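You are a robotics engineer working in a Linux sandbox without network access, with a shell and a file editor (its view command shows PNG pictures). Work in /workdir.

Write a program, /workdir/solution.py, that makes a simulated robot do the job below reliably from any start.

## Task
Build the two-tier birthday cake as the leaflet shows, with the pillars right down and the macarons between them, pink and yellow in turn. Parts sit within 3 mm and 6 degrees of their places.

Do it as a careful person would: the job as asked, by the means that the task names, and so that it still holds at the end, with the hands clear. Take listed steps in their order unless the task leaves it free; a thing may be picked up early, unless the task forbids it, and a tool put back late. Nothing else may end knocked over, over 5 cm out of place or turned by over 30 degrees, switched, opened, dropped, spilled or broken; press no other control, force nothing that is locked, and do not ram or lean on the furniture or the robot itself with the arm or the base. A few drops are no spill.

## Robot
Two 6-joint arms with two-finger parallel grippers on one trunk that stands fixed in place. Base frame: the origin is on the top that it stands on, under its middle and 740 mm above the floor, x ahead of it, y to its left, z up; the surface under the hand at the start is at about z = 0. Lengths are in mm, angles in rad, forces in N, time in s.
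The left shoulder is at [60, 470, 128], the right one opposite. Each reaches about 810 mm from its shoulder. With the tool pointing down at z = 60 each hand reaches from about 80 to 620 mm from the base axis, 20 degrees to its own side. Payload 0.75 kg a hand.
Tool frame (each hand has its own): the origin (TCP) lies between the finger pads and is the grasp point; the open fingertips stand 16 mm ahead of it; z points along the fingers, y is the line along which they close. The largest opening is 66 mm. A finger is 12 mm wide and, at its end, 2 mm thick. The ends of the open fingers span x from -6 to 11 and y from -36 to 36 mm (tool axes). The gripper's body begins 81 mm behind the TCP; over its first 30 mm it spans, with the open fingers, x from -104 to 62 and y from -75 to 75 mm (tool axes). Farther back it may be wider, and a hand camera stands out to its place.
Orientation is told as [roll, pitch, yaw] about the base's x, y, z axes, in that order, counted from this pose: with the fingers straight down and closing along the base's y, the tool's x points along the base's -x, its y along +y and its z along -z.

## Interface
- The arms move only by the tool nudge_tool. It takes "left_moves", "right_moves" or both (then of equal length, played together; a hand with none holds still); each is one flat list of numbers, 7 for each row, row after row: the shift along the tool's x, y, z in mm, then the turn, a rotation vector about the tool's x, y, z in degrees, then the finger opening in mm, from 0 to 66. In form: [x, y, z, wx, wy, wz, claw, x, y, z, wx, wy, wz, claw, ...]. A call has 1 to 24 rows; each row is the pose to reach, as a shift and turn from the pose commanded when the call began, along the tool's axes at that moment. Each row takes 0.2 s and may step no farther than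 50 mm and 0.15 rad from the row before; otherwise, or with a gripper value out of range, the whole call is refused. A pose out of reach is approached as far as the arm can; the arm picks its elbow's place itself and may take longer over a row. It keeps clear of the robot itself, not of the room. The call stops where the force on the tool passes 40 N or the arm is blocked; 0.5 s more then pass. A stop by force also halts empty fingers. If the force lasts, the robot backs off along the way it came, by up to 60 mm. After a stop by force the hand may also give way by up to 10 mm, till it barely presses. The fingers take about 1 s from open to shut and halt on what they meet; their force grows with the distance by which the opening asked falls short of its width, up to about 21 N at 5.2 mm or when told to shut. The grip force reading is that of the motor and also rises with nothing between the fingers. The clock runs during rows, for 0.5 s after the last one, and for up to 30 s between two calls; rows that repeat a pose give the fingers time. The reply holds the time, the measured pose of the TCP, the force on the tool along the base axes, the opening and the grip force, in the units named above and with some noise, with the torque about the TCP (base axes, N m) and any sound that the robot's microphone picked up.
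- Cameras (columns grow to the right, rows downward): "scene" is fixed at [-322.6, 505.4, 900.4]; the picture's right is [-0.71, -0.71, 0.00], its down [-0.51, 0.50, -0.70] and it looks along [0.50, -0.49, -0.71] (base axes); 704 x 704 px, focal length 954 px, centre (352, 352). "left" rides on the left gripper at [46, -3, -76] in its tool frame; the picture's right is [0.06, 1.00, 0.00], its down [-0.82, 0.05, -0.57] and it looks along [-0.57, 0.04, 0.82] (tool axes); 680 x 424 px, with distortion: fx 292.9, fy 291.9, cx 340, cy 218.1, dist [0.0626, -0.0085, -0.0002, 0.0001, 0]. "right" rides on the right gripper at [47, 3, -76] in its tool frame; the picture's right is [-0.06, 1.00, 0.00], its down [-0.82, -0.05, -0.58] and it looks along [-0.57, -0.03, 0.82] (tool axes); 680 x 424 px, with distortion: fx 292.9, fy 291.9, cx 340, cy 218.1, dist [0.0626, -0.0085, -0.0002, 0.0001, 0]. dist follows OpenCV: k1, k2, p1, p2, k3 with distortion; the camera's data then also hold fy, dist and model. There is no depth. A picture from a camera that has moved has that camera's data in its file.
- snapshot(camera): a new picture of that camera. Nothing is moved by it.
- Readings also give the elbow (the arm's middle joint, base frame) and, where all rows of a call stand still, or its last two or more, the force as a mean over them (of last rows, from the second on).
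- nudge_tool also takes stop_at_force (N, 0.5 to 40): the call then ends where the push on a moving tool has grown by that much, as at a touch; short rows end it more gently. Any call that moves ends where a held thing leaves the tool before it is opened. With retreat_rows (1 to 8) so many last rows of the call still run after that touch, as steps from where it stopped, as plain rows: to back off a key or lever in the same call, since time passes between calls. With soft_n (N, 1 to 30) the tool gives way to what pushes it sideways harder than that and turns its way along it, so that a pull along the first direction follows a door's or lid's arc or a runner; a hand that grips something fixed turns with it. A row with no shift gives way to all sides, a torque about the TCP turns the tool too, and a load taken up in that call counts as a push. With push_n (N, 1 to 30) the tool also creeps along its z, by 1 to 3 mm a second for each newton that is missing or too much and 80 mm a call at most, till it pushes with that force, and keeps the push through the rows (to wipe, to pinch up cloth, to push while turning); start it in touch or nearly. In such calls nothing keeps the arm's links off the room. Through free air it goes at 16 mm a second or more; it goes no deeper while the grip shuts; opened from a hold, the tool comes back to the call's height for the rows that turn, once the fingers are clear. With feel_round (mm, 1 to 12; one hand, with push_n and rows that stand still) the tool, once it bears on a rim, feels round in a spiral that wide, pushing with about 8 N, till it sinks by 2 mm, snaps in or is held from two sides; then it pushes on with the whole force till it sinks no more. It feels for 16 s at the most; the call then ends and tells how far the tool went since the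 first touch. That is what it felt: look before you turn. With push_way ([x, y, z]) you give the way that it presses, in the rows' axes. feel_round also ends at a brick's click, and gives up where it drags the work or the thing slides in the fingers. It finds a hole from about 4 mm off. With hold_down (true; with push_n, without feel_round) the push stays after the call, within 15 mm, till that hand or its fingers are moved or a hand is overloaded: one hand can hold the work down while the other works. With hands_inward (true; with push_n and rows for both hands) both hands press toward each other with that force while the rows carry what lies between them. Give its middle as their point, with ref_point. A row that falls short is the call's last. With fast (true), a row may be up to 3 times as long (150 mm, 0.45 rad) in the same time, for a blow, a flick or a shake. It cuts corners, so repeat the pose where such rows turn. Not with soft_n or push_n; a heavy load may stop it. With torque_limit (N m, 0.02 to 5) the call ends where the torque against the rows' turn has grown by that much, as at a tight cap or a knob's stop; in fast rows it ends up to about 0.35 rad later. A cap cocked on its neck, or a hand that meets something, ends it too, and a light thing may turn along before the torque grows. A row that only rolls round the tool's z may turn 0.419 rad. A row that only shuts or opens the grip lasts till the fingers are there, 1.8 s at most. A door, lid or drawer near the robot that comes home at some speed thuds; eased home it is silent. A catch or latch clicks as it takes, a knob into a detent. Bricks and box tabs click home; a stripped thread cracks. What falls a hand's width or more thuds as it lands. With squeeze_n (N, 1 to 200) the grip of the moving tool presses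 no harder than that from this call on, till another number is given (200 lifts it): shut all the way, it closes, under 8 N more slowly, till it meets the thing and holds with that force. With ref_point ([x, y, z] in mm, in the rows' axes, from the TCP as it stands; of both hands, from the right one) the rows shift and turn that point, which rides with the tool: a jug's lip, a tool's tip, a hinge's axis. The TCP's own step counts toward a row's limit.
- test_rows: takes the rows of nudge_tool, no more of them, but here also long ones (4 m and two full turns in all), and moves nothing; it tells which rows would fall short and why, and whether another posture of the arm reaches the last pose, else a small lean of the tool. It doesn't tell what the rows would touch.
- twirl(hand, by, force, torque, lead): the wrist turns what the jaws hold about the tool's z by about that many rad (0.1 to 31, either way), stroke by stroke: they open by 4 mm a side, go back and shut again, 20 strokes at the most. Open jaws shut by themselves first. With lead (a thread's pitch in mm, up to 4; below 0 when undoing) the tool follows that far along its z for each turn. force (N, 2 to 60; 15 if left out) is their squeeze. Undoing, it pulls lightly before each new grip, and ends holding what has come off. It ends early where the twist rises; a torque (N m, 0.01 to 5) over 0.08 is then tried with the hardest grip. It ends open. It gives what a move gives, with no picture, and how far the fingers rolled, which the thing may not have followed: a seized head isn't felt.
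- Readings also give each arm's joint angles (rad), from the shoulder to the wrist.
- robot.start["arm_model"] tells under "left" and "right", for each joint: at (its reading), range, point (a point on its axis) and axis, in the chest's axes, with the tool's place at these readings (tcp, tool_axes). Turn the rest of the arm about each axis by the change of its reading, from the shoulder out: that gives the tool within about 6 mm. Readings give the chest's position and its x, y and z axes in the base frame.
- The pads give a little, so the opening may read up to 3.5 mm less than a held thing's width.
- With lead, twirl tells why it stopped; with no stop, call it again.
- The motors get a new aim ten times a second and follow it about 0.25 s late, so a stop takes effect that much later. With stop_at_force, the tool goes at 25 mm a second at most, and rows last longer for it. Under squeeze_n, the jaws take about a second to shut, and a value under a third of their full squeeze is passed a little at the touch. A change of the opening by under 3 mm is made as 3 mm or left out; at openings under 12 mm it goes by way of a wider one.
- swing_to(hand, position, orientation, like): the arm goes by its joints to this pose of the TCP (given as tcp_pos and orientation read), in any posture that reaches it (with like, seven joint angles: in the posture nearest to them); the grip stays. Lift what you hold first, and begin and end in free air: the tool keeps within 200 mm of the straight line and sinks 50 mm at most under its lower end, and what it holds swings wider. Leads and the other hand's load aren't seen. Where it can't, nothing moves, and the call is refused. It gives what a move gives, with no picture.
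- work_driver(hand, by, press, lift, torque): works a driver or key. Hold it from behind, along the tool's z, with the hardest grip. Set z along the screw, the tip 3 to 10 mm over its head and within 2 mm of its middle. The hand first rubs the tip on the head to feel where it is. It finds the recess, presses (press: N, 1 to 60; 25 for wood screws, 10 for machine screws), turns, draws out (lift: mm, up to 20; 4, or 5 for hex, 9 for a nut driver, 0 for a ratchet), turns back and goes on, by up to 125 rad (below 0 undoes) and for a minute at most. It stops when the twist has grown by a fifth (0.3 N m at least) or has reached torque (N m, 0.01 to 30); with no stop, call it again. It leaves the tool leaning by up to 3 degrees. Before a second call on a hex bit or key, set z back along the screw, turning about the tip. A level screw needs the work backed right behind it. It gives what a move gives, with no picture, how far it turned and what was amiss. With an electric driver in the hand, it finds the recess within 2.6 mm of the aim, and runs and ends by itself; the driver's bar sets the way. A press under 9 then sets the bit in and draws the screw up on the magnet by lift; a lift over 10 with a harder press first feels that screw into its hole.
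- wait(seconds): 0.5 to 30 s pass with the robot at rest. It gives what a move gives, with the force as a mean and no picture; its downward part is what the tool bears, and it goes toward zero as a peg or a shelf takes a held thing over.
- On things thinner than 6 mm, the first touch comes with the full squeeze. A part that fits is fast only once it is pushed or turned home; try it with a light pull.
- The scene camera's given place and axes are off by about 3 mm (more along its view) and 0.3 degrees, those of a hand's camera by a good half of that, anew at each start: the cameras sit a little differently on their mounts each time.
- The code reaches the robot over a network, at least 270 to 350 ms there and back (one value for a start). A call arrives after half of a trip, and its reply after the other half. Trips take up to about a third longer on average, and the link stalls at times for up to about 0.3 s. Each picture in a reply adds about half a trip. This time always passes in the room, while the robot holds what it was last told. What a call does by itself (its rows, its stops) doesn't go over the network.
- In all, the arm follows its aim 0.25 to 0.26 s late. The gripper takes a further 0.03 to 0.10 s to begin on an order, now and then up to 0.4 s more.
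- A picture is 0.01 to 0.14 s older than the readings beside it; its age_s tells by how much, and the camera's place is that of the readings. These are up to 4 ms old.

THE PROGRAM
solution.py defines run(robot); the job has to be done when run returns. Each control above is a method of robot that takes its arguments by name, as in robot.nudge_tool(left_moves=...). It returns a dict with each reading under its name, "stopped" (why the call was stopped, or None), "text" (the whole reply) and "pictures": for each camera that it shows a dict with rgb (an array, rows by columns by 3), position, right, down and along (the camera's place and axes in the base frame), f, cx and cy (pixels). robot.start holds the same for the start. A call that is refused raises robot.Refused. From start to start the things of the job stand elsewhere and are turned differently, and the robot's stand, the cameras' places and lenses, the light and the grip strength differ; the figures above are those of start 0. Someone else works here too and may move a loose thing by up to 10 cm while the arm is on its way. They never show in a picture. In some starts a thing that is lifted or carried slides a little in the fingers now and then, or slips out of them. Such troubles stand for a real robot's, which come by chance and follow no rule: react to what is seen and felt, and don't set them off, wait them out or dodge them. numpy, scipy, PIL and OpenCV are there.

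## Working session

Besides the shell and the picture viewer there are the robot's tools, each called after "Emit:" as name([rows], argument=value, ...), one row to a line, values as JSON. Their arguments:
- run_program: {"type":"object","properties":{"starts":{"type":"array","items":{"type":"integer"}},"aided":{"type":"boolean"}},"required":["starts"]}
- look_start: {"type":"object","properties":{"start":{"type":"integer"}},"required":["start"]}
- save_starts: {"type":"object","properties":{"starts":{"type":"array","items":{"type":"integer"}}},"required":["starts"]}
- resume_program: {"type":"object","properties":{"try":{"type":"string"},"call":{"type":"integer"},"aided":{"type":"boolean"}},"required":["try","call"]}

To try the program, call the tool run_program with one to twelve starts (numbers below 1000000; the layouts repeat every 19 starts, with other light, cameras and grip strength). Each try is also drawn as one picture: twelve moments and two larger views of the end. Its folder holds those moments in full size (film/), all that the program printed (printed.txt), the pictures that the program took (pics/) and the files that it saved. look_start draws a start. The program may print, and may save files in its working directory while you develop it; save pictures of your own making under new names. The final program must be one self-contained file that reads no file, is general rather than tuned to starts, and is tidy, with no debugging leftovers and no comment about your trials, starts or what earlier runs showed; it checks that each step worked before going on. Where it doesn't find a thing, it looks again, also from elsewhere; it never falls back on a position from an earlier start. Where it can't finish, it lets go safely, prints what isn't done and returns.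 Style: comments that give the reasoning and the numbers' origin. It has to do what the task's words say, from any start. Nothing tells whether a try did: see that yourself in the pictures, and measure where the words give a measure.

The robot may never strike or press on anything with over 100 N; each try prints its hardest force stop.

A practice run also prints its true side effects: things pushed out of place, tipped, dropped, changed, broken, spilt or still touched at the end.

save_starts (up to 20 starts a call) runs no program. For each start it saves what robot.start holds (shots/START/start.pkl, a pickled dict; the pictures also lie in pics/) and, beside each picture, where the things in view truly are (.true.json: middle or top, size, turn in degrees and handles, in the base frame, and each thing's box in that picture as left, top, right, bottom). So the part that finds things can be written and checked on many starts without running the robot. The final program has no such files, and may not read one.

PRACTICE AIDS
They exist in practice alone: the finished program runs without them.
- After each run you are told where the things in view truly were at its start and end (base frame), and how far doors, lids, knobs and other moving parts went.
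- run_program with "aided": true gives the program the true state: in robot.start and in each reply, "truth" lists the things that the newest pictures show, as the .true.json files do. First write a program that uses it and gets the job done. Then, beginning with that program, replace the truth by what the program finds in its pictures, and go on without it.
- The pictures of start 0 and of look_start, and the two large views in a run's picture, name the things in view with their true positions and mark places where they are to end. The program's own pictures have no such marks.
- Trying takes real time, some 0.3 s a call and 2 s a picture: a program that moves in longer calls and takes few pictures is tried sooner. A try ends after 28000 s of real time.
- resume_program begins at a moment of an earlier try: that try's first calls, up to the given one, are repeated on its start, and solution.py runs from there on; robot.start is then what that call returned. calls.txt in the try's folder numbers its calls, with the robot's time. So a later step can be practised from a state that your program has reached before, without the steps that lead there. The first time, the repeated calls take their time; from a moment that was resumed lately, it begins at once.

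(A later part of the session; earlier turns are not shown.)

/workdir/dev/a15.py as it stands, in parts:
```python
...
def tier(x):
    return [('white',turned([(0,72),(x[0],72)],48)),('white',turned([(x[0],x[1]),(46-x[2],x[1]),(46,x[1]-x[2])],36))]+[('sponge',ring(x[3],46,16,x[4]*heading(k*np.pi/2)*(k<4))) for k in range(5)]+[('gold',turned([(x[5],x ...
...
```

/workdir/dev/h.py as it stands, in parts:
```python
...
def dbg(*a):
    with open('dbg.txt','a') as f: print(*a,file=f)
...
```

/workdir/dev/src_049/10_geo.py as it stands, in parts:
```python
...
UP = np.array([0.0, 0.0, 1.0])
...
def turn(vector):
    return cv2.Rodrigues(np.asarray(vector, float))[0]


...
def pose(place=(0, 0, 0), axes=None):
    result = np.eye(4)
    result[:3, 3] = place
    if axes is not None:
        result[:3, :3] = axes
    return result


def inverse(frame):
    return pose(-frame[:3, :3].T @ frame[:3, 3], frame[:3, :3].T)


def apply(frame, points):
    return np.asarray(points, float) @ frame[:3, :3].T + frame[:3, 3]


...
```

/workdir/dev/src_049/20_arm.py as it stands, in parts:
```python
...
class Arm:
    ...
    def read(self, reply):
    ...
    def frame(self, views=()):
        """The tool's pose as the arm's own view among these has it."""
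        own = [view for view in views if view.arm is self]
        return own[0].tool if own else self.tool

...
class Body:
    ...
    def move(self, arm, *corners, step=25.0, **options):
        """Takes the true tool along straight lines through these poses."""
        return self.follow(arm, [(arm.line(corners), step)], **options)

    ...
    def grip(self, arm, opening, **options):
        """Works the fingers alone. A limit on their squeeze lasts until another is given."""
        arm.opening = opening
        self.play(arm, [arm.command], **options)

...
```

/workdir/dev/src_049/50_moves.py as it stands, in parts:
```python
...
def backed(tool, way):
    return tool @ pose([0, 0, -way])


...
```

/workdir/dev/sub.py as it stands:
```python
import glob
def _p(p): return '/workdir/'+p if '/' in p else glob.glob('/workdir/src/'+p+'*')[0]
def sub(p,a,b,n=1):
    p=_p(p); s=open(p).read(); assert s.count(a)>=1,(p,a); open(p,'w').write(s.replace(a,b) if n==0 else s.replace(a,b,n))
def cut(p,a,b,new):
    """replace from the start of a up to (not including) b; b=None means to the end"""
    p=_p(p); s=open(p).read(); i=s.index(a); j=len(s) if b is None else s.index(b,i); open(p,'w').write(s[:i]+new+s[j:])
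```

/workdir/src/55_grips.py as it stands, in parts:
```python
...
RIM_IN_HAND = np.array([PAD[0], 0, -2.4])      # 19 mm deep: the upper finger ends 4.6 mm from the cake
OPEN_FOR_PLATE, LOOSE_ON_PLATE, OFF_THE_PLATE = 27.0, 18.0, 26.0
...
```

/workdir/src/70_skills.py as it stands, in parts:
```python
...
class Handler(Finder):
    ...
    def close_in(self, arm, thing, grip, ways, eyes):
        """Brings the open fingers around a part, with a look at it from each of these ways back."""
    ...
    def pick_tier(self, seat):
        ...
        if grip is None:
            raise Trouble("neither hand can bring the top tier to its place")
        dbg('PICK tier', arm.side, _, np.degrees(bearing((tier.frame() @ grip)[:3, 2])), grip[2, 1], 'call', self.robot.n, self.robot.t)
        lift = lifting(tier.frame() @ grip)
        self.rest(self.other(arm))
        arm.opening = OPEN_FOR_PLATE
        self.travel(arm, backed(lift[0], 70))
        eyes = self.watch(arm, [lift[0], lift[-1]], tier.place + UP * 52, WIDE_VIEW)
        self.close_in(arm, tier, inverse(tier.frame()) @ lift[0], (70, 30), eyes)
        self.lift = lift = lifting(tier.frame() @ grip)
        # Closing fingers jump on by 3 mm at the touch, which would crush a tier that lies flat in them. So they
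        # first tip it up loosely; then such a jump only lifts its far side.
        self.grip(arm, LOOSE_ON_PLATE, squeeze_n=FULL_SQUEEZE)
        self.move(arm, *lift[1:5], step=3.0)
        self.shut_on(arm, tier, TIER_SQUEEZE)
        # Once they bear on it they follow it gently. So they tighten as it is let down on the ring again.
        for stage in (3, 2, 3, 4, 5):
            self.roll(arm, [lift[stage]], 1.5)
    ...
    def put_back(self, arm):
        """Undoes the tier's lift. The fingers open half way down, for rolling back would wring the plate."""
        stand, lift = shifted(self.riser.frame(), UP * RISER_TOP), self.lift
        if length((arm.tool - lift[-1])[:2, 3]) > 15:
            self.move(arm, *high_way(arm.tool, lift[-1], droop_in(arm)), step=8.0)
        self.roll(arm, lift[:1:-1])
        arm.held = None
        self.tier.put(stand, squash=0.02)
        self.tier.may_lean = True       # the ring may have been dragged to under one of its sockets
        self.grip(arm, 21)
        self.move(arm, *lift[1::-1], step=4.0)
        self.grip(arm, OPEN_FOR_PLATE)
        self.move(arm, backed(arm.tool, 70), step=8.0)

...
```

```bash
cd /workdir; cat dev/e35.py dev/tr.py; cat src/50_moves.py; python3 dev/tr.py 063 3 | head -150
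```

```text
def run(robot):
    R=Spy(robot); S=Builder(R)
    def state(tag):
        T=R.truth
        dbg('STATE',tag,'tier',[(t['centre'],t['tilt'],t['yaw']) for t in T.get('small white cake',[])],'riser',[(t['centre'],t['tilt']) for t in T.get('steel riser ring',[])],'known',S.tier in S.things,'squash %.3f'%S.tier.error.value[6],R.near(S.tier))
    take=S.take; trace=[]; lim=[0]
    nudge=R.__getattr__('nudge_tool')
    def nn(**k):
        if 'squeeze_n' in k: lim[0]=k['squeeze_n']
        return nudge(**k)
    R.nudge_tool=nn
    def logged(reply):
        out=take(reply)
        for a in S.arms:
            if a.opening<20: trace.append('%s%s:%.1f/%.1f%s'%('' if trace and trace[-1][1]==lim[0] else '|L%.1f '%lim[0],'%.0f'%a.tool[2,3],a.read_gap,a.squeeze,'!'*bool(reply['stopped']))); trace[-1]=(trace[-1],lim[0])
        return out
    S.take=logged
    def flush(tag): dbg('TRACE',tag,' '.join(t for t,_ in trace)); trace.clear()
    try:
        for arm in S.arms: S.anchor(arm)
        for arm in S.arms: S.rest(arm)
        for arm in S.arms: S.grip(arm,0); dbg('strength',arm.side,arm.squeeze); S.grip(arm,66)
        trace.clear()
        S.get_bearings(); S.steps=S.read_leaflet(); S.step=step=S.steps[8]; state('start')
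        for trial in range(3):
            dbg('TRIAL',trial)
            try:
                seat=seat_on(step.base,step.seat); arm=S.pick_tier(seat); flush('pick'); t=R.truth['small white cake'][0]; h=(np.array(t['centre'])-arm.tool[:3,3])@unit(arm.tool[:3,2]*[1,1,0]); a=np.radians(t['tilt'])
                dbg('TRACE depth true %.1f seen %.1f tilt %d squash %.2f'%(88-(h-11.25*np.sin(a))/np.cos(a),16-apply(S.tier.local,apply(inverse(S.tier.local),[0,0,0])*[0,0,0]+[0,0,7.75])[2]+72,t['tilt'],S.tier.error.value[6]))
                S.rest(S.other(arm),priority=False)
                goal=shifted(nearest(spun(TIER,seat),S.tier.frame()),UP*(8+HOVER))@inverse(S.tier.local)
                way=high_way(arm.tool,goal,S.droop)
                S.carry(arm,*way); S.carry(arm,goal); state('over'); flush('carry'); S.put_back(arm); flush('back')
            except Trouble as t:
                flush('trouble'); dbg('!!! SETBACK',trial,t)
            S.recover()
            for arm in S.arms:
                if arm.held: S.put_back(arm); S.recover()
            state('after'); dbg(keep(S))
    except Exception: dbg(traceback.format_exc()); print(traceback.format_exc()[-500:])
    dbg('END call',R.n,'t',R.t,keep(S))
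import sys,re,glob
for d in sorted(glob.glob('/workdir/runs/%s_*'%sys.argv[1])):
    L=open(d+'/dbg.txt').read().split('\n'); print('##',d[-3:],[l.split()[-1] for l in L if l.startswith('strength right')]); n=0
    for l in L:
        if 'SETBACK' in l: print('  ',l)
        if not l.startswith('TRACE'): continue
        w=re.sub(r'\b\d+:','',l).replace('|L','L').replace('.0,',',').replace('.0]',']').split()[1:]
        if w[0]=='back': print('   back',' '.join(w[-2:]))
        elif w[0]=='carry': print('   carry',w[-1])
        elif w[0]=='cyc':
            n+=1
            if n<=int(sys.argv[2]): print('   ',' '.join(w[2:]))
        else: print('  ',' '.join(w))
        if n>=int(sys.argv[2]) and len(sys.argv)>3: break
# ------------------------------------------------------------------------------------------------
# Getting about and looking, among the things that are known
# ------------------------------------------------------------------------------------------------

TRAVEL_GAP = 22.0         # fast moves cut corners by up to a centimetre
SIGHT_PIXEL = (340, 125)  # a spot of a hand's picture that the open fingers leave a wide field around


class Trouble(Exception):
    """A step did not work out; the message says how."""


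def aimed(arm, target, distance, yaw, lean, pixel=SIGHT_PIXEL):
    """The tool's pose from which its camera has the target at this distance and pixel."""
    axes = tool_axes(yaw, lean)
    ray = unit([(pixel[0] - 340) / 292, (pixel[1] - 218) / 292, 1])
    return pose(target - axes @ apply(arm.camera, ray * distance), axes)


def backed(tool, way):
    return tool @ pose([0, 0, -way])


def lifts(arm, angles):
    """A posture, and ever higher ones: straight up from it, or raised by the shoulder."""
    higher = [posture for rise in (60, 140, 260) for posture in (
        arm.solve(shifted(arm.truly(angles)[0], UP * rise), angles), angles - np.eye(6)[1] * rise / 450)]
    return [angles] + [posture for posture in higher if arm.at_ease(posture, 0.0)]


def coarse(balls):
    """Fewer and larger balls that still hold a hand's fingers."""
    fine = balls[:, 3] < 2
    return np.vstack([balls[fine][::7] + [0, 0, 0, 5], balls[~fine]])


def behind(eye, targets, balls):
    """Which targets are hidden by balls, these being taken a little larger to close the gaps between them."""
    ways = targets - eye
    parts = np.clip((balls[:, :3] - eye) @ ways.T / np.sum(ways ** 2, axis=1), 0, 1)
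    return (np.linalg.norm(eye + parts[..., None] * ways - balls[:, None, :3], axis=2) < balls[:, 3:] + 2.5).any(axis=0)


class Scene(Body):
    """The arms among the things."""

    def __init__(self, robot):
        super().__init__(robot)
        self.things = [Thing(FIXTURES, np.eye(4))]

    def room(self, without=(), balls=None):
        """What stands about; what a hand holds counts as part of that arm."""
        return Room([thing for thing in self.things if thing not in without and thing.holder not in self.arms], balls)

    def balls(self, arm, angles=None):
        load = moved(arm.held.local, thing_balls(arm.held.shape)) if arm.held else None
        return arm_balls(arm, arm.angles if angles is None else angles, max(arm.gap, arm.opening), load)

    def gap(self, arm, angles, room):
        """An arm's clearance in a posture; 8 mm from itself are as good as the full gap from the room."""
        return min(room.gap(self.balls(arm, angles)), arm.own_gap(angles) + TRAVEL_GAP - 8)

    def rest_posture(self, arm):
        """High on the arm's own side, out of the other's way."""
        side = np.sign(arm.shoulder[1])
        return arm.posture(pose([265, side * 385, 290], tool_axes(-side * 0.4, 0.15)))

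    def way_out(self, arm, angles, room):
        """Postures along up to three straight lines that lead from a tight spot into the open.

        They go up or back along the fingers, and sideways only where that gains nothing.
        """
        way, gap = [angles], self.gap(arm, angles, room)
        least = min(gap, 6) - 1.5
        aside = [(unit(heading(k * np.pi / 4) + UP * slope), 0.6) for slope in (0.6, 0) for k in range(8)]
        for _ in range(3):
            tool, found = arm.truly(way[-1])[0], (0.3, (way, gap))
            for direction, worth in [(UP, 1), (unit(UP - tool[:3, 2]), 1), (-tool[:3, 2], 1)] + aside:
                longer, free = way, gap
                for distance in range(12, 140, 12):
                    if least < free < TRAVEL_GAP + 3 and found[0] < (TRAVEL_GAP + 3 - gap) * worth - distance / 150:
                        goal = shifted(tool, direction * distance)
                        longer = longer + [arm.solve(goal, longer[-1])]
                        at_ease = span(arm.truly(longer[-1])[0], goal) < 1 and arm.at_ease(longer[-1], 0.0)
                        free = self.gap(arm, longer[-1], room) if at_ease else least
                        gain = min(free, TRAVEL_GAP + 3) - gap
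                        found = best([found, (gain * worth - distance / 150, (longer, free))])
            if found[1][0] is way:
                break
            way, gap = found[1]
        return way

    def route(self, arm, goal, room):
        """Legs that lead to the goal clear of the room: slowly out, across, and slowly in.

        The way across is straight in the joints, or rises at its ends.
        """
        leaving, arriving = self.way_out(arm, arm.angles, room), self.way_out(arm, goal, room)[::-1]
        start, end = leaving[-1], arriving[0]
        gaps = [self.gap(arm, angles, room) for angles in (start, end)]
        ups, downs = lifts(arm, start), lifts(arm, end)
        pairs = sorted(itertools.product(range(len(ups)), range(len(downs))), key=sum)
        for detour, (first, last) in itertools.product(([], [self.rest_posture(arm)]), pairs):
            way = [start, ups[first], *detour, downs[last], end]
            postures = arm.paced(way, 16.0)
            # Near both ends the way cannot be freer than the ends themselves are.
            steps = np.arange(len(postures))
            needs = np.minimum(TRAVEL_GAP - 2.5, np.minimum(0.7 * gaps[0] + steps, 0.7 * gaps[1] + steps[::-1]) - 1)
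            if all(self.gap(arm, postures[k], room) >= needs[k] for k in np.argsort(steps % 4, kind="stable")):
                return [leg for leg in ((leaving, 15.0), (way, 40.0), (arriving, 12.0)) if len(leg[0]) > 1]
        return None

    def travel(self, arm, goal, priority=True):
        """Takes an arm to a pose or a posture. With priority it sends the other to rest if that is in the way."""
        arm.bias = np.zeros(6)
        if goal.ndim == 2:
            tool, seed = goal, arm.posture(goal)
            goal = arm.solve(tool, self.rest_posture(arm) if seed is None else seed)
            if span(arm.truly(goal)[0], tool) > 3 or not arm.at_ease(goal, 0.0):
                raise Trouble(f"the {arm.side} arm does not reach there")
        other, there = self.other(arm), self.balls(arm, goal)
        for _ in range(2):
            room = self.room(balls=coarse(self.balls(other)))
            legs = self.route(arm, goal, room) if room.gap(there) > min(self.room().gap(there) - 1, 12) else None
            if legs is not None or not priority:
                break
            self.rest(other, priority=False)
        if legs is None or arm.keeps_level:
            raise Trouble(f"the {arm.side} arm has no free way")
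        if not self.follow(arm, legs):
            raise Trouble(f"the {arm.side} arm was held up on its way")

    def try_travel(self, arm, goal, priority=True):
        try:
            self.travel(arm, goal, priority)
        except Trouble as trouble:
            dbg('   (no travel)', trouble)
            return False
        return True

    def rest(self, arm, priority=True):
        if np.abs(arm.angles - self.rest_posture(arm)).max() > 0.1 and not arm.keeps_level:
            self.travel(arm, self.rest_posture(arm), priority)

    def post(self, arm, targets, liking, distances, busy=()):
        """Takes an arm to where it sees most of the targets, as well liked by `liking(line of sight)` as can be.

        `busy` is the postures that the other arm will take meanwhile; the first is the one for the
        pictures. Returns whether there was such a place.
        """
        targets, other = np.atleast_2d(targets), self.other(arm)
        taken = [arm_balls(other, angles, max(other.gap, other.opening)) for angles in (*busy, other.angles)]
        room, middle, choices = self.room(balls=coarse(np.vstack(taken)) if busy else None), targets.mean(axis=0), []
        for distance, yaw, lean in itertools.product(distances, np.radians(range(-180, 180, 15)), np.arange(7) * 0.2):
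            tool = aimed(arm, middle, distance, yaw, lean)
            angles, eye = arm.posture(tool), apply(tool, arm.camera[:3, 3])
            seen = 0 if angles is None else np.mean(room.in_sight(eye, targets) & ~behind(eye, targets, taken[0]))
            if seen > 0.3:
                effort = 0.15 * np.abs(angles - arm.angles).max() + 0.004 * distance + 0.2 * abs(angles[3])
                choices.append((effort - 3 * min(seen, 0.8) - liking(unit(middle - eye)), angles))
        posts = (angles for _, angles in sorted(choices, key=lambda choice: choice[0])
                 if self.gap(arm, angles, room) > TRAVEL_GAP + 6)
        return any(self.try_travel(arm, angles, not busy) for angles in itertools.islice(posts, 0, 12, 3))

    def match(self, views, things, reaches, also=()):
        """Fits things to views, leaving out what is hidden, and the holes that have a rod in them."""
        for thing in things:
            rods = [other.local[:2, 3] for other in self.things if other.holder is thing and other.local[2, 3] < 30]
            thing.pieces = [(kind, corners) for kind, corners in thing.shape.pieces
                            if kind != "sponge" or all(length(corners.mean(axis=0)[:2] - rod) > 6 for rod in rods)]
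        return fit(views, things, reaches, also, Room(list(dict.fromkeys(self.things + things))))

    def measure(self, views, things, reaches=(12, 7, 4, 2)):
        """Fits things to views from where the arms are. These keep what the views tell about them."""
        tally = self.match(views, things, reaches)
        for view in views:
            view.arm.bias = view.error.value.copy()
        return tally


## 100 ['24.1']
   pick L200.0 18.0/0.0 18.1/0.8 18.1/0.3 L5.5 15.1/3.1 11.8/4.0 10.9/4.6 11.1/5.4 11.8/7.5 11.8/7.9
   depth true 17.2 seen 18.6 tilt 6 squash 0.22
   carry 11.8/8.2
   back 11.8/8.0 10.7/3.6
   pick L200.0 17.7/0.0 17.8/0.0 17.8/0.8 L5.5 14.8/2.9 11.4/4.9 10.9/3.2 11.2/4.0 12.8/7.9 13.7/6.9
   depth true 13.0 seen 18.5 tilt 14 squash 0.27
   carry 13.7/7.5
   back 13.7/7.2 10.7/5.0
   pick L200.0 17.8/0.1 18.0/0.3 18.0/0.4 L5.5 13.9/3.4 10.9/4.9 10.7/3.7 10.9/4.5 12.4/7.8 12.9/7.8
   depth true 12.9 seen 14.2 tilt 11 squash 0.25
   carry 12.9/7.1
   back 12.9/6.7 10.7/3.3
## t84 ['23.5']
   pick L200.0 17.7/0.0 17.7/0.6 17.7/0.2 L5.5 15.4/5.2 12.5/3.7 11.6/4.3 11.6/4.3 13.3/6.9 13.9/7.3
   depth true 17.4 seen 16.7 tilt 14 squash 0.21
   carry 13.9/7.2
   back 13.9/7.4 11.6/6.5
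   pick L200.0 17.7/0.0 17.7/0.5 17.7/0.5 L5.5 14.5/3.9 11.9/3.7 11.0/4.0 11.3/5.6 12.8/7.2 12.8/7.5
   depth true 17.4 seen 15.9 tilt 10 squash 0.23
   carry 13.0/7.5
   back 13.0/7.5 11.0/5.0
   trouble L200.0 18.3/0.0 18.3/0.1 18.3/0.2 L5.5 15.4/3.0 13.0/3.2 12.2/3.8 12.2/4.7 13.6/7.3 15.7/7.9
   !!! SETBACK 2 the top tier is not held well
## t88 ['23.8']
   pick L200.0 17.7/0.1 17.7/0.5 17.7/0.2 L5.5 15.0/4.8 12.2/4.7 11.0/3.8 11.2/4.7 12.0/7.2 12.0/7.1
   depth true 17.8 seen 17.4 tilt 6 squash 0.21
   carry 13.7/7.4
   back 13.7/7.1 11.2/3.2
   pick L200.0 18.1/0.0 18.2/0.5 18.2/0.7 L5.5 13.7/5.8 11.8/2.8 10.6/3.8 11.0/5.0 12.7/8.0 13.1/6.5
   depth true 13.2 seen 14.0 tilt 12 squash 0.24
   carry 13.1/6.4
   back 13.1/7.0 10.8/2.6
   pick L200.0 18.2/0.1 18.4/0.7 18.4/0.2 L5.5 14.2/4.3 11.6/3.3 11.2/2.7 11.8/4.1 12.5/6.8 12.5/6.2
   depth true 12.1 seen 13.1 tilt 15 squash 0.23
   carry 12.5/7.6
   back 12.5/7.1 10.6/4.4
## t91 ['26.1']
   pick L200.0 17.7/0.0 17.7/0.2 17.7/0.4 L5.5 13.9/4.0 11.9/4.7 11.6/4.6 11.6/3.8 12.8/7.4 12.8/6.9
   depth true 13.8 seen 15.0 tilt 8 squash 0.21
   carry 12.8/7.9
   back 12.8/7.8 11.3/3.3
   pick L200.0 18.0/0.1 18.3/0.4 18.3/0.6 L5.5 15.4/4.1 11.9/4.4 11.6/3.0 11.9/4.0 12.8/7.7 12.8/7.2
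   depth true 13.1 seen 13.6 tilt 9 squash 0.20
   carry 12.8/7.2
   back 12.8/6.9 11.6/2.7
   pick L200.0 18.0/0.0 18.0/0.3 18.0/0.2 L5.5 15.1/3.5 11.3/4.5 11.0/3.1 11.6/4.6 12.5/7.9 12.5/7.2
   depth true 13.3 seen 13.9 tilt 8 squash 0.24
   carry 12.5/7.2
   back 12.2/7.7 11.3/3.3
## t95 ['19.7']
   pick L200.0 17.5/0.0 17.8/0.5 17.8/0.7 L5.5 14.6/4.9 11.5/5.1 11.3/4.5 11.5/5.8 13.2/7.2 13.9/6.2
   depth true 13.3 seen 18.3 tilt 12 squash 0.19
   carry 13.9/6.5
   back 14.2/7.0 11.5/4.1
   pick L200.0 18.0/0.0 18.0/0.8 18.0/0.3 L5.5 15.4/4.6 12.0/4.3 11.3/4.6 11.5/5.0 13.4/7.0 14.4/6.7
   depth true 12.8 seen 17.9 tilt 14 squash 0.18
   carry 14.4/7.0
   back 14.4/6.7 11.5/4.2
   pick L200.0 17.8/0.1 18.0/0.1 18.0/0.3 L5.5 15.1/5.4 11.8/5.4 11.3/4.3 11.5/4.9 13.4/7.0 14.2/6.0
   depth true 12.7 seen 15.7 tilt 13 squash 0.18
   carry 14.2/6.7
   back 14.4/7.0 11.5/4.6
## t96 ['25.9']
   pick L200.0 17.9/0.0 18.2/0.3 18.2/0.8 L5.5 14.3/5.3 11.8/4.3 11.5/3.3 11.5/4.2 12.6/7.4 12.6/7.9
   depth true 24.1 seen 17.2 tilt 8 squash 0.17
   carry 12.6/7.0
   back 13.4/8.0 11.2/4.9
   pick L200.0 17.9/0.0 18.2/0.3 18.2/0.2 L5.5 14.6/5.4 11.8/4.1 11.5/3.5 11.5/4.1 13.2/7.4 13.4/8.4
   depth true 23.5 seen 17.2 tilt 10 squash 0.17
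   carry 13.4/8.0
   back 13.4/8.0 11.2/5.4
   pick L200.0 17.9/0.0 18.2/0.6 18.2/0.3 L5.5 15.1/3.0 13.2/4.3 11.8/4.5 11.8/5.0 12.6/6.8 12.6/7.6
   depth true 21.1 seen 14.5 tilt 14 squash 0.18
   carry 12.9/8.2
   back 12.9/7.9 11.8/3.8
```

```bash
cd /workdir; cat src/40_things.py | sed -n 1,140p; diff dev/src_049/70_skills.py src/70_skills.py; diff dev/src_049/55_grips.py src/55_grips.py
```

```text
# ------------------------------------------------------------------------------------------------
# The things. Their sizes are measured on the parts; their places on the leaflet's "from above".
# ------------------------------------------------------------------------------------------------

CAKE_TOP = 70.0
PILLAR_HOLES = np.array([[40.0, 40, CAKE_TOP], [-40, 40, CAKE_TOP], [-40, -40, CAKE_TOP], [40, -40, CAKE_TOP]])
MACARON_RING = 72.0
MACARON_HEIGHT = 21.0
RISER_TOP = 50.0
PLATE_RADIUS, RIM, RIM_TOP, TIER_TOP = 72.0, 3.5, 15.5, 46.0      # the tier's frame is on the plate's underside
STAR_HOLE = np.array([0.0, 0, TIER_TOP])
CANDLE_HOLES = np.array([STAR_HOLE + 30 * heading(k * np.pi / 2) for k in range(4)])


def drum(radius, low, high):
    return slab(0, 0, low, high, radius)


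def slab(half_x, half_y, low, high, rounding=0.0, seat=np.eye(4)):
    """A solid to keep clear of: its pose, and the half sides, rounding and half height of a prism."""
    return seat @ pose([0, 0, (low + high) / 2]), (half_x, half_y, rounding, (high - low) / 2)


def cuboid(half_x, half_y, low, high):
    return np.array(list(itertools.product((-half_x, half_x), (-half_y, half_y), (low, high))), float)


class Shape:
    """What a kind of thing looks like (pieces), what it is sought by (marks) and what room it takes (solids).

    Its whereabouts are a place, how far from that it can be, and within how many degrees it can be turned.
    """

    def __init__(self, name, pieces, solids, **measures):
        self.name, self.pieces, self.solids = name, pieces, solids
        self.marks, self.whereabouts = pieces, ([0, 0, 0], np.inf, 360)
        vars(self).update(measures)


def star_points():
    """The five points of the star, whose middle is 95.3 mm up the stick; they stand 20.7 mm out."""
    corners = ((20.7, 0), (10.5, np.pi / 5), (10.5, -np.pi / 5), (0.1, np.pi))
    return [("gold", np.array([(radius * np.sin(way + offset), side, 95.3 + radius * np.cos(way + offset))
                               for side in (-3.3, 3.3) for radius, offset in corners]))
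            for way in np.arange(5) * 2 * np.pi / 5]


CAKE = Shape("large cake",
             [("blue", turned([(11, 94.8), (64, 95.0), (68.2, 93.3), (CAKE_TOP, 89.0)], 72))]
             + [("sponge", ring(7.5, CAKE_TOP, 24, hole)) for hole in PILLAR_HOLES],
             [drum(96, 0, CAKE_TOP), drum(118, 0, 12)], spin=90)
RISER = Shape("riser", [], [drum(39, 0, RISER_TOP)])

# Of the parts: each is the same again after a turn of `spin` degrees about its z. It goes `spike`
# deep into its seat, and is `width` thick where it is gripped.
TIER = Shape("top tier",
             [("white", turned([(0, PLATE_RADIUS), (RIM_TOP, PLATE_RADIUS)], 48)),
              ("white", turned([(RIM_TOP, 46.6), (42, 46.6), (TIER_TOP, 42.6)], 36)),
              ("floor", ring(PLATE_RADIUS - RIM, RIM_TOP, 48))]
             + [("sponge", ring(4.6, TIER_TOP, 16, hole)) for hole in (*CANDLE_HOLES, STAR_HOLE)]
             + [("gold", turned([(4.2, 5), (5.7, 3)], 16, hole)) for hole in PILLAR_HOLES],
             [drum(46.6, 0, TIER_TOP), drum(PLATE_RADIUS, -8, RIM_TOP)],
             spin=90, spike=8.0, width=RIM_TOP, long=TIER_TOP)
TIER.marks = TIER.pieces[1:2] + TIER.pieces[3:]       # the plate's floor is as grey as the work top
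SHELLS = [(MACARON_HEIGHT / 2 + side * height, radius) for side in (-1, 1) for height, radius in ((5.2, 17.8), (8.8, 15.6), (10.5, 11))]
MACARONS = {colour: Shape(colour + " macaron", [(colour, turned(SHELLS, 24))],
                          [drum(18, 0, MACARON_HEIGHT)], spin=15, spike=0.0, width=35.6, long=MACARON_HEIGHT)
            for colour in ("pink", "yellow")}

# A rod's frame is at its tip, z along it; it may be gripped at the heights `holds`. Lying down, its
# axis is at the heights `lying` at both ends.
PILLAR = Shape("pillar",
               [("white", turned([(58, 7.9), (107, 7.9), (110, 5.3)], 20)),
                ("white", turned([(0, 3.4), (6, 6.15), (58, 6.15)], 20))],
               [drum(8, 58, 110), drum(6.1, 0, 58)],
               spin=15, spike=58.0, width=16.0, long=110.0, holds=(78.0, 92.0), lying=(8.0, 8.0))
CANDLE = Shape("candle",
               [("red", turned([(32, 4.6), (70.3, 4.6), (75.3, 1.2)], 16)), ("white", turned([(22, 7.1), (32, 7.1)], 16)),
                ("white", turned([(-0.6, 1), (5, 2.9), (22, 2.9)], 12))],
               [drum(4.5, 31, 81), drum(7, 22, 32), drum(2.8, 0, 22)],
               spin=15, spike=22.0, width=9.0, long=81.0, holds=(45.0, 56.0, 67.0), lying=(8.8, 3.9))
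STAR = Shape("star",
             [("gold", turned([(0, 1), (5, 2.8), (22, 2.8)], 12)), ("gold", turned([(22, 7), (33, 7)], 16)),
              ("gold", turned([(33, 3.4), (85, 3.4)], 12))] + star_points(),
             [slab(20, 4, 96, 106), slab(13, 4, 78, 116), drum(3.4, 33, 85), drum(7, 22, 33), drum(2.8, 0, 22)],
             spin=180, spike=22.0, width=7.0, long=116.0, holds=(46.0, 55.0, 64.0, 98.0), lying=(8.0, 3.8))
RODS = (PILLAR, CANDLE, STAR)

# The rods stand 4 mm above the work top, in the `slots` along their block.
PILLAR_BLOCK = Shape("pillar block", [("wood", cuboid(90, 25, 0, 36))], [slab(90, 25, 0, 36)],
                     spin=180, rod=PILLAR, slots=(-67.5, -22.5, 22.5, 67.5))
CANDLE_BLOCK = Shape("candle block", [("wood", cuboid(100, 25, 0, 26))], [slab(100, 25, 0, 26)],
                     spin=180, rod=CANDLE, slots=(-80.0, -40.0, 40.0, 80.0))
BLOCKS = (CANDLE_BLOCK, PILLAR_BLOCK)
ROD_FOOT = 4.0

# The leaflet's frame is at the middle of its lower edge, x into it. It faces the robot and leans back.
LEAFLET_FACE = pose((0, 0, 0), turn([0, np.radians(25), 0]))
LEAFLET = Shape("leaflet", [("white", apply(LEAFLET_FACE, cuboid(0.5, 210, 0, 297)))],
                [slab(50, 210, -50, 297, seat=LEAFLET_FACE @ pose([50, 0, 0]))],
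                marks=[("white", cuboid(12, 210, 0, 8) + [12, 0, 0])], whereabouts=([520, 0, 0], 300, 75), spin=360)

# What is fixed: the robot's feet, its trunk, which leans back from its foot, and the kitchen's left
# wall, which may stand as near as just behind the left foot, where a folded arm's elbow would go.
FIXTURES = Shape("fixtures", [], [slab(0, 0, 0, 85, 105, pose([60, side * 470, 0])) for side in (-1, 1)]
                 + [drum(55, 0, 50), slab(0, 0, 0, 800, 24, pose((0, 0, 0), turn([0, -0.2, 0]))),
                    slab(900, 100, 0, 1000, seat=pose([0, 700, 0]))])

# A finger's sections: z, from and to in x, and from and to in y counted from half the opening.
FINGER = np.array([[16.6, -1.15, 8.55, -0.3, 1.7], [-19.4, -15.9, 15.8, 4.0, 17.2]])
FINGER_ROOT = np.array([[-19.4, -15.9, 15.8, 4.0, 17.2], [-40, -24.5, 24.5, 6.5, 29], [-68, -24.5, 28, 8, 30]])
FINGER_ROOM = np.array([[16.6, -2, 9, 0, 2], [0, -8.5, 15, 0, 9.5], [-20, -16, 25, 1, 17.5], [-40, -24, 34, 3, 27],
                        [-80, -22, 26, 5, 28]])
PAD = np.array([3.6, 0.0, 9.0])      # the middle of the fingers' solid ends, where they hold best

# The rest of a hand as balls (x, y, z, radius): its rail, its two cameras and its body.
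HAND_BALLS = np.array([(x, y, -90, 18) for x in (-7, 10) for y in np.linspace(-60, 60, 8)]
                      + [(50, 0, -84, 15), (-80, -12, -116, 36), (-80, 12, -116, 36), (-45, 0, -140, 26)]
                      + [(0, 0, z, 36) for z in (-130, -165, -200)], float)


def finger_corners(sections, opening, side):
    return np.array([(x, side * (opening / 2 + y), section[0])
                     for section in sections for x in section[1:3] for y in section[3:5]])


def finger_balls():
    """Balls of 1 mm on the skin of one shut finger, closer together near its end."""
    balls = []
    for z in (16, 12, 8, 4, 0, -5, -10, -16, -23, -31, -40, -50, -62, -75):
        low_x, high_x, low_y, high_y = (np.interp(-z, -FINGER_ROOM[:, 0], column) for column in FINGER_ROOM.T[1:])
        apart = 4.5 if z > -12 else 8.0
        xs = np.linspace(low_x + 1, high_x - 1, int((high_x - low_x) / apart) + 2)
        ys = np.linspace(low_y + 1, high_y - 1, int((high_y - low_y) / apart) + 2)
        balls += [(x, y, z, 1.0) for x in xs for y in ys if x in (xs[0], xs[-1]) or y in (ys[0], ys[-1])]
    return np.array(balls)


FINGER_BALLS = finger_balls()

11,14c11,13
< # N of squeeze. Cake and macarons dent from 7 N on, and the limit is passed by a newton or two.
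< FULL_SQUEEZE, MACARON_SQUEEZE, TIER_SQUEEZE = 200.0, 4.0, 4.9
< CARRYING_SQUEEZE = 1.13  # times the tier's squeeze, once its weight pries at the fingers with 6 to 7 N
< USUAL_STRENGTH = 20.0   # N of a gripper that is shut all the way
---
> # N of squeeze; cake and macarons dent from 7 N on. The fingers yield only to 2 N more than their limit,
> # so they hold out against the tier's weight, which pries at them with 7 N.
> FULL_SQUEEZE, MACARON_SQUEEZE, TIER_SQUEEZE = 200.0, 4.0, 5.5
207,210d205
<         # The tier leaves a newton between sagging and denting, and a stronger gripper passes its limit by more.
<         self.grip(arm, 0, squeeze_n=FULL_SQUEEZE)
<         squeeze = TIER_SQUEEZE * np.sqrt(USUAL_STRENGTH / np.clip(arm.squeeze, 15, 27))
<         dbg('   strength', arm.squeeze, squeeze)
216,224c211,218
<         self.shut_on(arm, tier, float(squeeze))
<         # The grip tightens only slowly as the weight comes on it, so the lift is slow and has a pause.
<         for stages in (lift[1:3], lift[3:]):
<             self.roll(arm, stages)
<             self.take(self.robot.wait(seconds=1.5))
<         # A limit nearer to what the weight pries with lets the fingers yield less to a jolt; one over it would crush.
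<         firmer = min(CARRYING_SQUEEZE * squeeze, arm.squeeze - 0.7)
<         if firmer > squeeze:
<             self.grip(arm, 0, squeeze_n=float(firmer))
---
>         # Closing fingers jump on by 3 mm at the touch, which would crush a tier that lies flat in them. So they
>         # first tip it up loosely; then such a jump only lifts its far side.
>         self.grip(arm, LOOSE_ON_PLATE, squeeze_n=FULL_SQUEEZE)
>         self.move(arm, *lift[1:5], step=3.0)
>         self.shut_on(arm, tier, TIER_SQUEEZE)
>         # Once they bear on it they follow it gently. So they tighten as it is let down on the ring again.
>         for stage in (3, 2, 3, 4, 5):
>             self.roll(arm, [lift[stage]], 1.5)
231c225
<     def roll(self, arm, stages):
---
>     def roll(self, arm, stages, step=3.0):
235c229
<             if self.move(arm, *[tool for tool, rise in zip(stages, rises) if rise * rises[-1] >= 0], step=3.0):
---
>             if self.move(arm, *[tool for tool, rise in zip(stages, rises) if rise * rises[-1] >= 0], step=step):
10c10
< OPEN_FOR_PLATE, OFF_THE_PLATE = 27.0, 26.0
---
> OPEN_FOR_PLATE, LOOSE_ON_PLATE, OFF_THE_PLATE = 27.0, 18.0, 26.0
55,57c55,57
<     Held level, the hand's rail would be in the work top. So it starts dipped, and comes level as it
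<     rises; the rim rolls 2 mm deeper into the fingers meanwhile. The fingers shut 1.5 mm above the
<     rim's middle, so that the lower one meets the plate first and the upper one cannot tip it.
---
>     Held level, the hand's rail would be in the work top. So it starts dipped, and a little less deep,
>     as its upper finger then leans toward the cake. It comes level as it rises. The plate meanwhile tips
>     about the far side of the ring, by up to 14 degrees, and the hand follows the arc of its rim.
59,63c59,62
<     rim, across = apply(level, RIM_IN_HAND), np.cross(UP, level[:3, 2])
<     tools = []
<     for rise, dip in ((0, 20), (6, 17), (12, 13), (18, 9), (26, 5), (40, 0)):
<         axes = turn(across * np.radians(dip)) @ level[:3, :3]
<         tools.append(pose(rim + UP * (rise + 1.5) - axes @ (RIM_IN_HAND + [0, 0, 1.75]), axes))
---
>     rim, ahead, tools = apply(level, RIM_IN_HAND), level[:3, 2], []
>     for rise, dip, inward in ((0, 20, -1.75), (6, 17, -0.3), (12, 13, 1.5), (18, 9, 2.8), (25, 5, 4.8), (40, 0, 4.8)):
>         axes = turn(np.cross(UP, ahead) * np.radians(dip)) @ level[:3, :3]
>         tools.append(pose(rim + UP * (rise + 1.0) + ahead * inward - axes @ RIM_IN_HAND, axes))
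```

```bash
cd /workdir; cat > /tmp/ed.py <<'EOF'
exec(open('/workdir/dev/sub.py').read())
sub('55_','''    Held level, the hand's rail would be in the work top. So it starts dipped, and a little less deep,
    as its upper finger then leans toward the cake. It comes level as it rises. The plate meanwhile tips
    about the far side of the ring, by up to 14 degrees, and the hand follows the arc of its rim.
    """
    rim, ahead, tools = apply(level, RIM_IN_HAND), level[:3, 2], []
    for rise, dip, inward in ((0, 20, -1.75), (6, 17, -0.3), (12, 13, 1.5), (18, 9, 2.8), (25, 5, 4.8), (40, 0, 4.8)):
        axes = turn(np.cross(UP, ahead) * np.radians(dip)) @ level[:3, :3]
        tools.append(pose(rim + UP * (rise + 1.0) + ahead * inward - axes @ RIM_IN_HAND, axes))
    return tools
''','''    Held level, the hand's rail would be in the work top. So it starts dipped, and comes level as it rises.
    The plate meanwhile tips about the far side of the ring, by up to 14 degrees, and clings to the lower
    finger. That finger trails the upper one while they dip, so they start as deep as the cake lets them.
    """
    rim, ahead, tools = apply(level, RIM_IN_HAND), level[:3, 2], []
    for rise, dip in ((0, 20), (7, 17), (13, 13), (19, 9), (26, 5), (41, 0)):
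        axes = turn(np.cross(UP, ahead) * np.radians(dip)) @ level[:3, :3]
        tools.append(pose(rim + UP * rise + ahead * 2.5 - axes @ RIM_IN_HAND, axes))
    return tools
''')
sub('55_','''OPEN_FOR_PLATE, LOOSE_ON_PLATE, OFF_THE_PLATE = 27.0, 18.0, 26.0
''','''OPEN_FOR_PLATE, LOOSE_ON_PLATE = 27.0, 18.0
SHORT_OF_CAKE, OFF_THE_PLATE = 4.5, 26.0       # how far back the open fingers are clear of the cake, and of the plate
''')
sub('70_','''        self.close_in(arm, tier, inverse(tier.frame()) @ lift[0], (70, 30), eyes)
''','''        self.close_in(arm, tier, inverse(tier.frame()) @ backed(lift[0], SHORT_OF_CAKE), (66, 27), eyes)
''')
sub('70_','''        self.move(arm, *lift[1:5], step=3.0)
        self.shut_on''','''        self.move(arm, lift[0], step=2.0)
        dbg('   deep', (inverse(lift[0]) @ arm.tool)[:3, 3])
        self.move(arm, *lift[1:5], step=3.0)
        self.shut_on''')
sub('70_','''        self.grip(arm, 21)
        self.move(arm, *lift[1::-1], step=4.0)
''','''        self.grip(arm, LOOSE_ON_PLATE)
        self.move(arm, *lift[1::-1], backed(lift[0], SHORT_OF_CAKE), step=3.0)
''')
EOF
python3 /tmp/ed.py; sed -i 's/for trial in range(3):/for trial in range(2):/' dev/e35.py; ./build.sh dev/e35.py; sed -n 150,322p src/20_arm.py
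```

```text
2332 solution.py
        steps[0] = angle_about(self.axes[0], upper + fore, wrist)
        steps[2] = bend - angle_about(self.axes[2], upper, fore)
        swing, elbow = turn(self.axes[0] * steps[0]), turn(self.axes[2] * steps[2])
        steps[1] = angle_about(self.axes[1], upper + elbow @ fore, swing.T @ wrist)
        rest = (swing @ turn(self.axes[1] * steps[1]) @ elbow).T @ goal[:3, :3] @ self.home[:3, :3].T
        steps[4] = np.arccos(np.clip(self.axes[3] @ rest @ self.axes[5], -1, 1)) - self.zero[4]
        pitch = turn(self.axes[4] * steps[4])
        steps[3] = angle_about(self.axes[3], pitch @ self.axes[5], rest @ self.axes[5])
        rest = (turn(self.axes[3] * steps[3]) @ pitch).T @ rest
        steps[5] = angle_about(self.axes[5], self.axes[4], rest @ self.axes[4])
        angles = wrap(self.zero + steps)
        angles -= self.offsets(angles)
        return angles if self.at_ease(angles) else None

    def at_ease(self, angles, margin=0.12):
        """Clear of the joints' ends, and of a straight elbow or wrist, where joints swing wildly."""
        inside = (angles > self.limits[:, 0] + margin) & (angles < self.limits[:, 1] - margin)
        return inside.all() and angles[2] > LEAST_ELBOW + margin and angles[4] > LEAST_WRIST + margin

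    def own_gap(self, angles):
        """The hand's way to where the robot may halt it before its own foot and upper arm; sizes from test_rows."""
        if angles[2] < FOLDED_ELBOW:
            return np.inf
        tool, points, _ = self.chain(angles)
        balls = moved(tool, np.vstack([HAND_BALLS * [1, 1, 1, 1.4], hand_balls(WIDE_OPEN)[::9]]))
        foot = outside(np.linalg.norm(balls[:, :2] - self.shoulder[:2], axis=1) - 116, balls[:, 2] - 100)
        upper_arm = cdist(balls[:, :3], np.linspace(points[1], points[2], 12)).min(axis=1) - 60
        return (np.minimum(foot, upper_arm) - balls[:, 3]).min()

    def line(self, corners, seed=None):
        """The postures along straight lines through these poses, from the seed's posture on."""
        postures = [self.angles if seed is None else seed]
        start = self.truly(postures[0])[0]
        for end in corners:
            count = int(span(start, end) / 20) + 1
            for k in range(count):
                postures.append(self.solve(between(start, end, (k + 1) / count), postures[-1]))
            start = end
        return postures

    def paced(self, postures, step):
        """Postures along a way, the tool at most `step` mm on from each to the next, easing in and out."""
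        fine = np.vstack([postures[0]] + [np.linspace(a, b, int(np.abs(b - a).max() / 0.1) + 2)[1:]
                                          for a, b in zip(postures, postures[1:])])
        tools = [self.chain(angles)[0] for angles in fine]
        legs = np.maximum([span(a, b) for a, b in zip(tools, tools[1:])], 180 * np.abs(np.diff(fine, axis=0)).max(1))
        marks = np.r_[0, np.cumsum(legs + 1e-6)]
        count = int(np.ceil(marks[-1] / step))
        speeds = np.r_[0.5, np.ones(count - 1), 0.6, 0.25] if count > 1 else np.ones(1 + (marks[-1] > 5))
        ways = np.cumsum(speeds) / speeds.sum() * marks[-1]
        return np.transpose([np.interp(ways, marks, column) for column in fine.T])

    def lead(self, angles, way):
        """How far the command has to be ahead of these angles for a joint that moves this way."""
        learned = np.where(way > 0, self.learned[1], np.where(way < 0, self.learned[0], self.learned.mean(0)))
        return FRICTION * way - SAG * self.load(angles) + learned

    def commands(self, postures):
        """The joint commands under which the arm goes through these postures."""
        aim, way = self.angles.copy(), self.way.copy()
        # A joint that goes on the same way keeps the lead that it has now: if it stuck short of
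        # its last aim, it is thereby pushed harder.
        rest = np.clip(self.command - aim - self.lead(aim, way),
                       -0.6 * FRICTION - 0.004 * (way < 0), 0.6 * FRICTION + 0.004 * (way >= 0))
        result = []
        for wanted in postures:
            step = wanted - aim
            moves = np.abs(step) > DEAD_BAND
            rest = np.where(moves & (np.sign(step) != way), 0.0, rest * np.exp(-np.abs(step) / 0.2))
            way, aim = np.where(moves, np.sign(step), way), np.where(moves, wanted, aim)
            result.append(aim + self.lead(aim, way) + rest)
        return result, way

    def learn(self, before):
        """After a free move: note how much lead the joints that did move have turned out to need."""
        miss = self.command - self.angles - self.lead(self.angles, self.way)
        for j in np.flatnonzero(np.abs(self.angles - before) > 0.006):
            self.learned[int(self.way[j] > 0), j] += 0.3 * np.clip(miss[j], -FRICTION[j], FRICTION[j])


def given_pose(picture):
    return pose(picture["position"], squared_up(np.transpose([picture["right"], picture["down"], picture["along"]])))


def span(start, end):
    """The way between two poses in mm; a turn counts as the arc of a point 280 mm out."""
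    return max(length(end[:3, 3] - start[:3, 3]), 280 * length(turn_of(inverse(start) @ end)))


class Body:
    """Both arms: turns true poses into rows, and pictures into views."""

    def __init__(self, robot):
        self.robot = robot
        self.left, self.right = self.arms = Arm("left", robot.start), Arm("right", robot.start)

    def other(self, arm):
        return self.right if arm is self.left else self.left

    def take(self, reply):
        for arm in self.arms:
            arm.read(reply)
        return reply

    def anchor(self, arm):
        """Rows count from the commanded pose, which no reading tells; a swing to the spot sets it."""
        arm.way = np.zeros(6)
        arm.command = arm.angles + arm.lead(arm.angles, arm.way)
        goal = arm.chain(arm.command)[0]
        orientation = Rotation.from_matrix(goal[:3, :3] @ FINGERS_DOWN).as_euler("xyz")
        try:
            self.take(self.robot.swing_to(hand=arm.side, position=goal[:3, 3].tolist(), orientation=orientation.tolist(),
                                          like=np.insert(arm.angles, 2, 0.0).tolist()))
        except self.robot.Refused:
            # It refuses in touch with things. After a stop there, the robot counts from the measured pose.
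            arm.command = arm.angles.copy()

    def play(self, arm, commands, **options):
        """Sends an arm's joint commands as rows. Returns whether they ran to the end."""
        rows = [arm.command]
        for command in commands:
            # A row may step 50 mm and 0.15 rad at most.
            jump = inverse(arm.chain(rows[-1])[0]) @ arm.chain(command)[0]
            parts = int(max(length(jump[:3, 3]) / 46, length(turn_of(jump)) / 0.138)) + 1
            rows += list(np.linspace(rows[-1], command, parts + 1)[1:])
        for batch in np.array_split(rows[1:], -(-len(rows[1:]) // 24)):
            shifts = [inverse(arm.chain(arm.command)[0]) @ arm.chain(row)[0] for row in batch]
            moves = [float(v) for shift in shifts for v in (*shift[:3, 3], *np.degrees(turn_of(shift)), arm.opening)]
            reply = self.take(self.robot.nudge_tool(**{arm.side + "_moves": moves}, **options))
            arm.command = batch[-1]
            sagged = arm.chain(arm.command - arm.lead(arm.angles, np.zeros(6)))[0]
            if reply["stopped"] or "out of reach" in reply["text"] or span(arm.read_pose, sagged) > ASTRAY:
                dbg('   STOPPED', reply['stopped'], self.robot.n)
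                self.anchor(arm)
                return False
        return True

    def follow(self, arm, legs, **options):
        """Takes an arm along legs of (postures, mm a row). Returns whether it ran to the end."""
        before = arm.angles
        plan, arm.way = arm.commands(np.vstack([arm.paced(*leg) for leg in legs]))
        if not self.play(arm, plan, **options):
            return False
        arm.learn(before)
        return True

    def move(self, arm, *corners, step=25.0, **options):
        """Takes the true tool along straight lines through these poses."""
        return self.follow(arm, [(arm.line(corners), step)], **options)

    def settle(self, arm, goal, point=(0, 0, 0), sideways=0.8, upright=2.0, tries=5):
        """Corrects until a point of the tool is this near to its place. Returns what is left."""
        for attempt in range(tries + 1):
            miss = apply(goal, point) - apply(arm.tool, point)
            if attempt == tries or (length(miss[:2]) <= sideways and abs(miss[2]) <= upright):
                return miss
            self.move(arm, goal, step=12.0)

    def grip(self, arm, opening, **options):
        """Works the fingers alone. A limit on their squeeze lasts until another is given."""
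        arm.opening = opening
        self.play(arm, [arm.command], **options)

    def look(self, arm, worker=None):
        """A view with the robot masked out. To the working hand, its work is nearer than the other arm."""
        picture = self.robot.snapshot(camera=arm.side)["pictures"][arm.side]
        arm.note_mount(picture)
        view = View(picture, arm)
        for body in arm_bodies(arm, True) + ([] if arm is worker else arm_bodies(self.other(arm), False)):
            view.cover(body)
        return view
```

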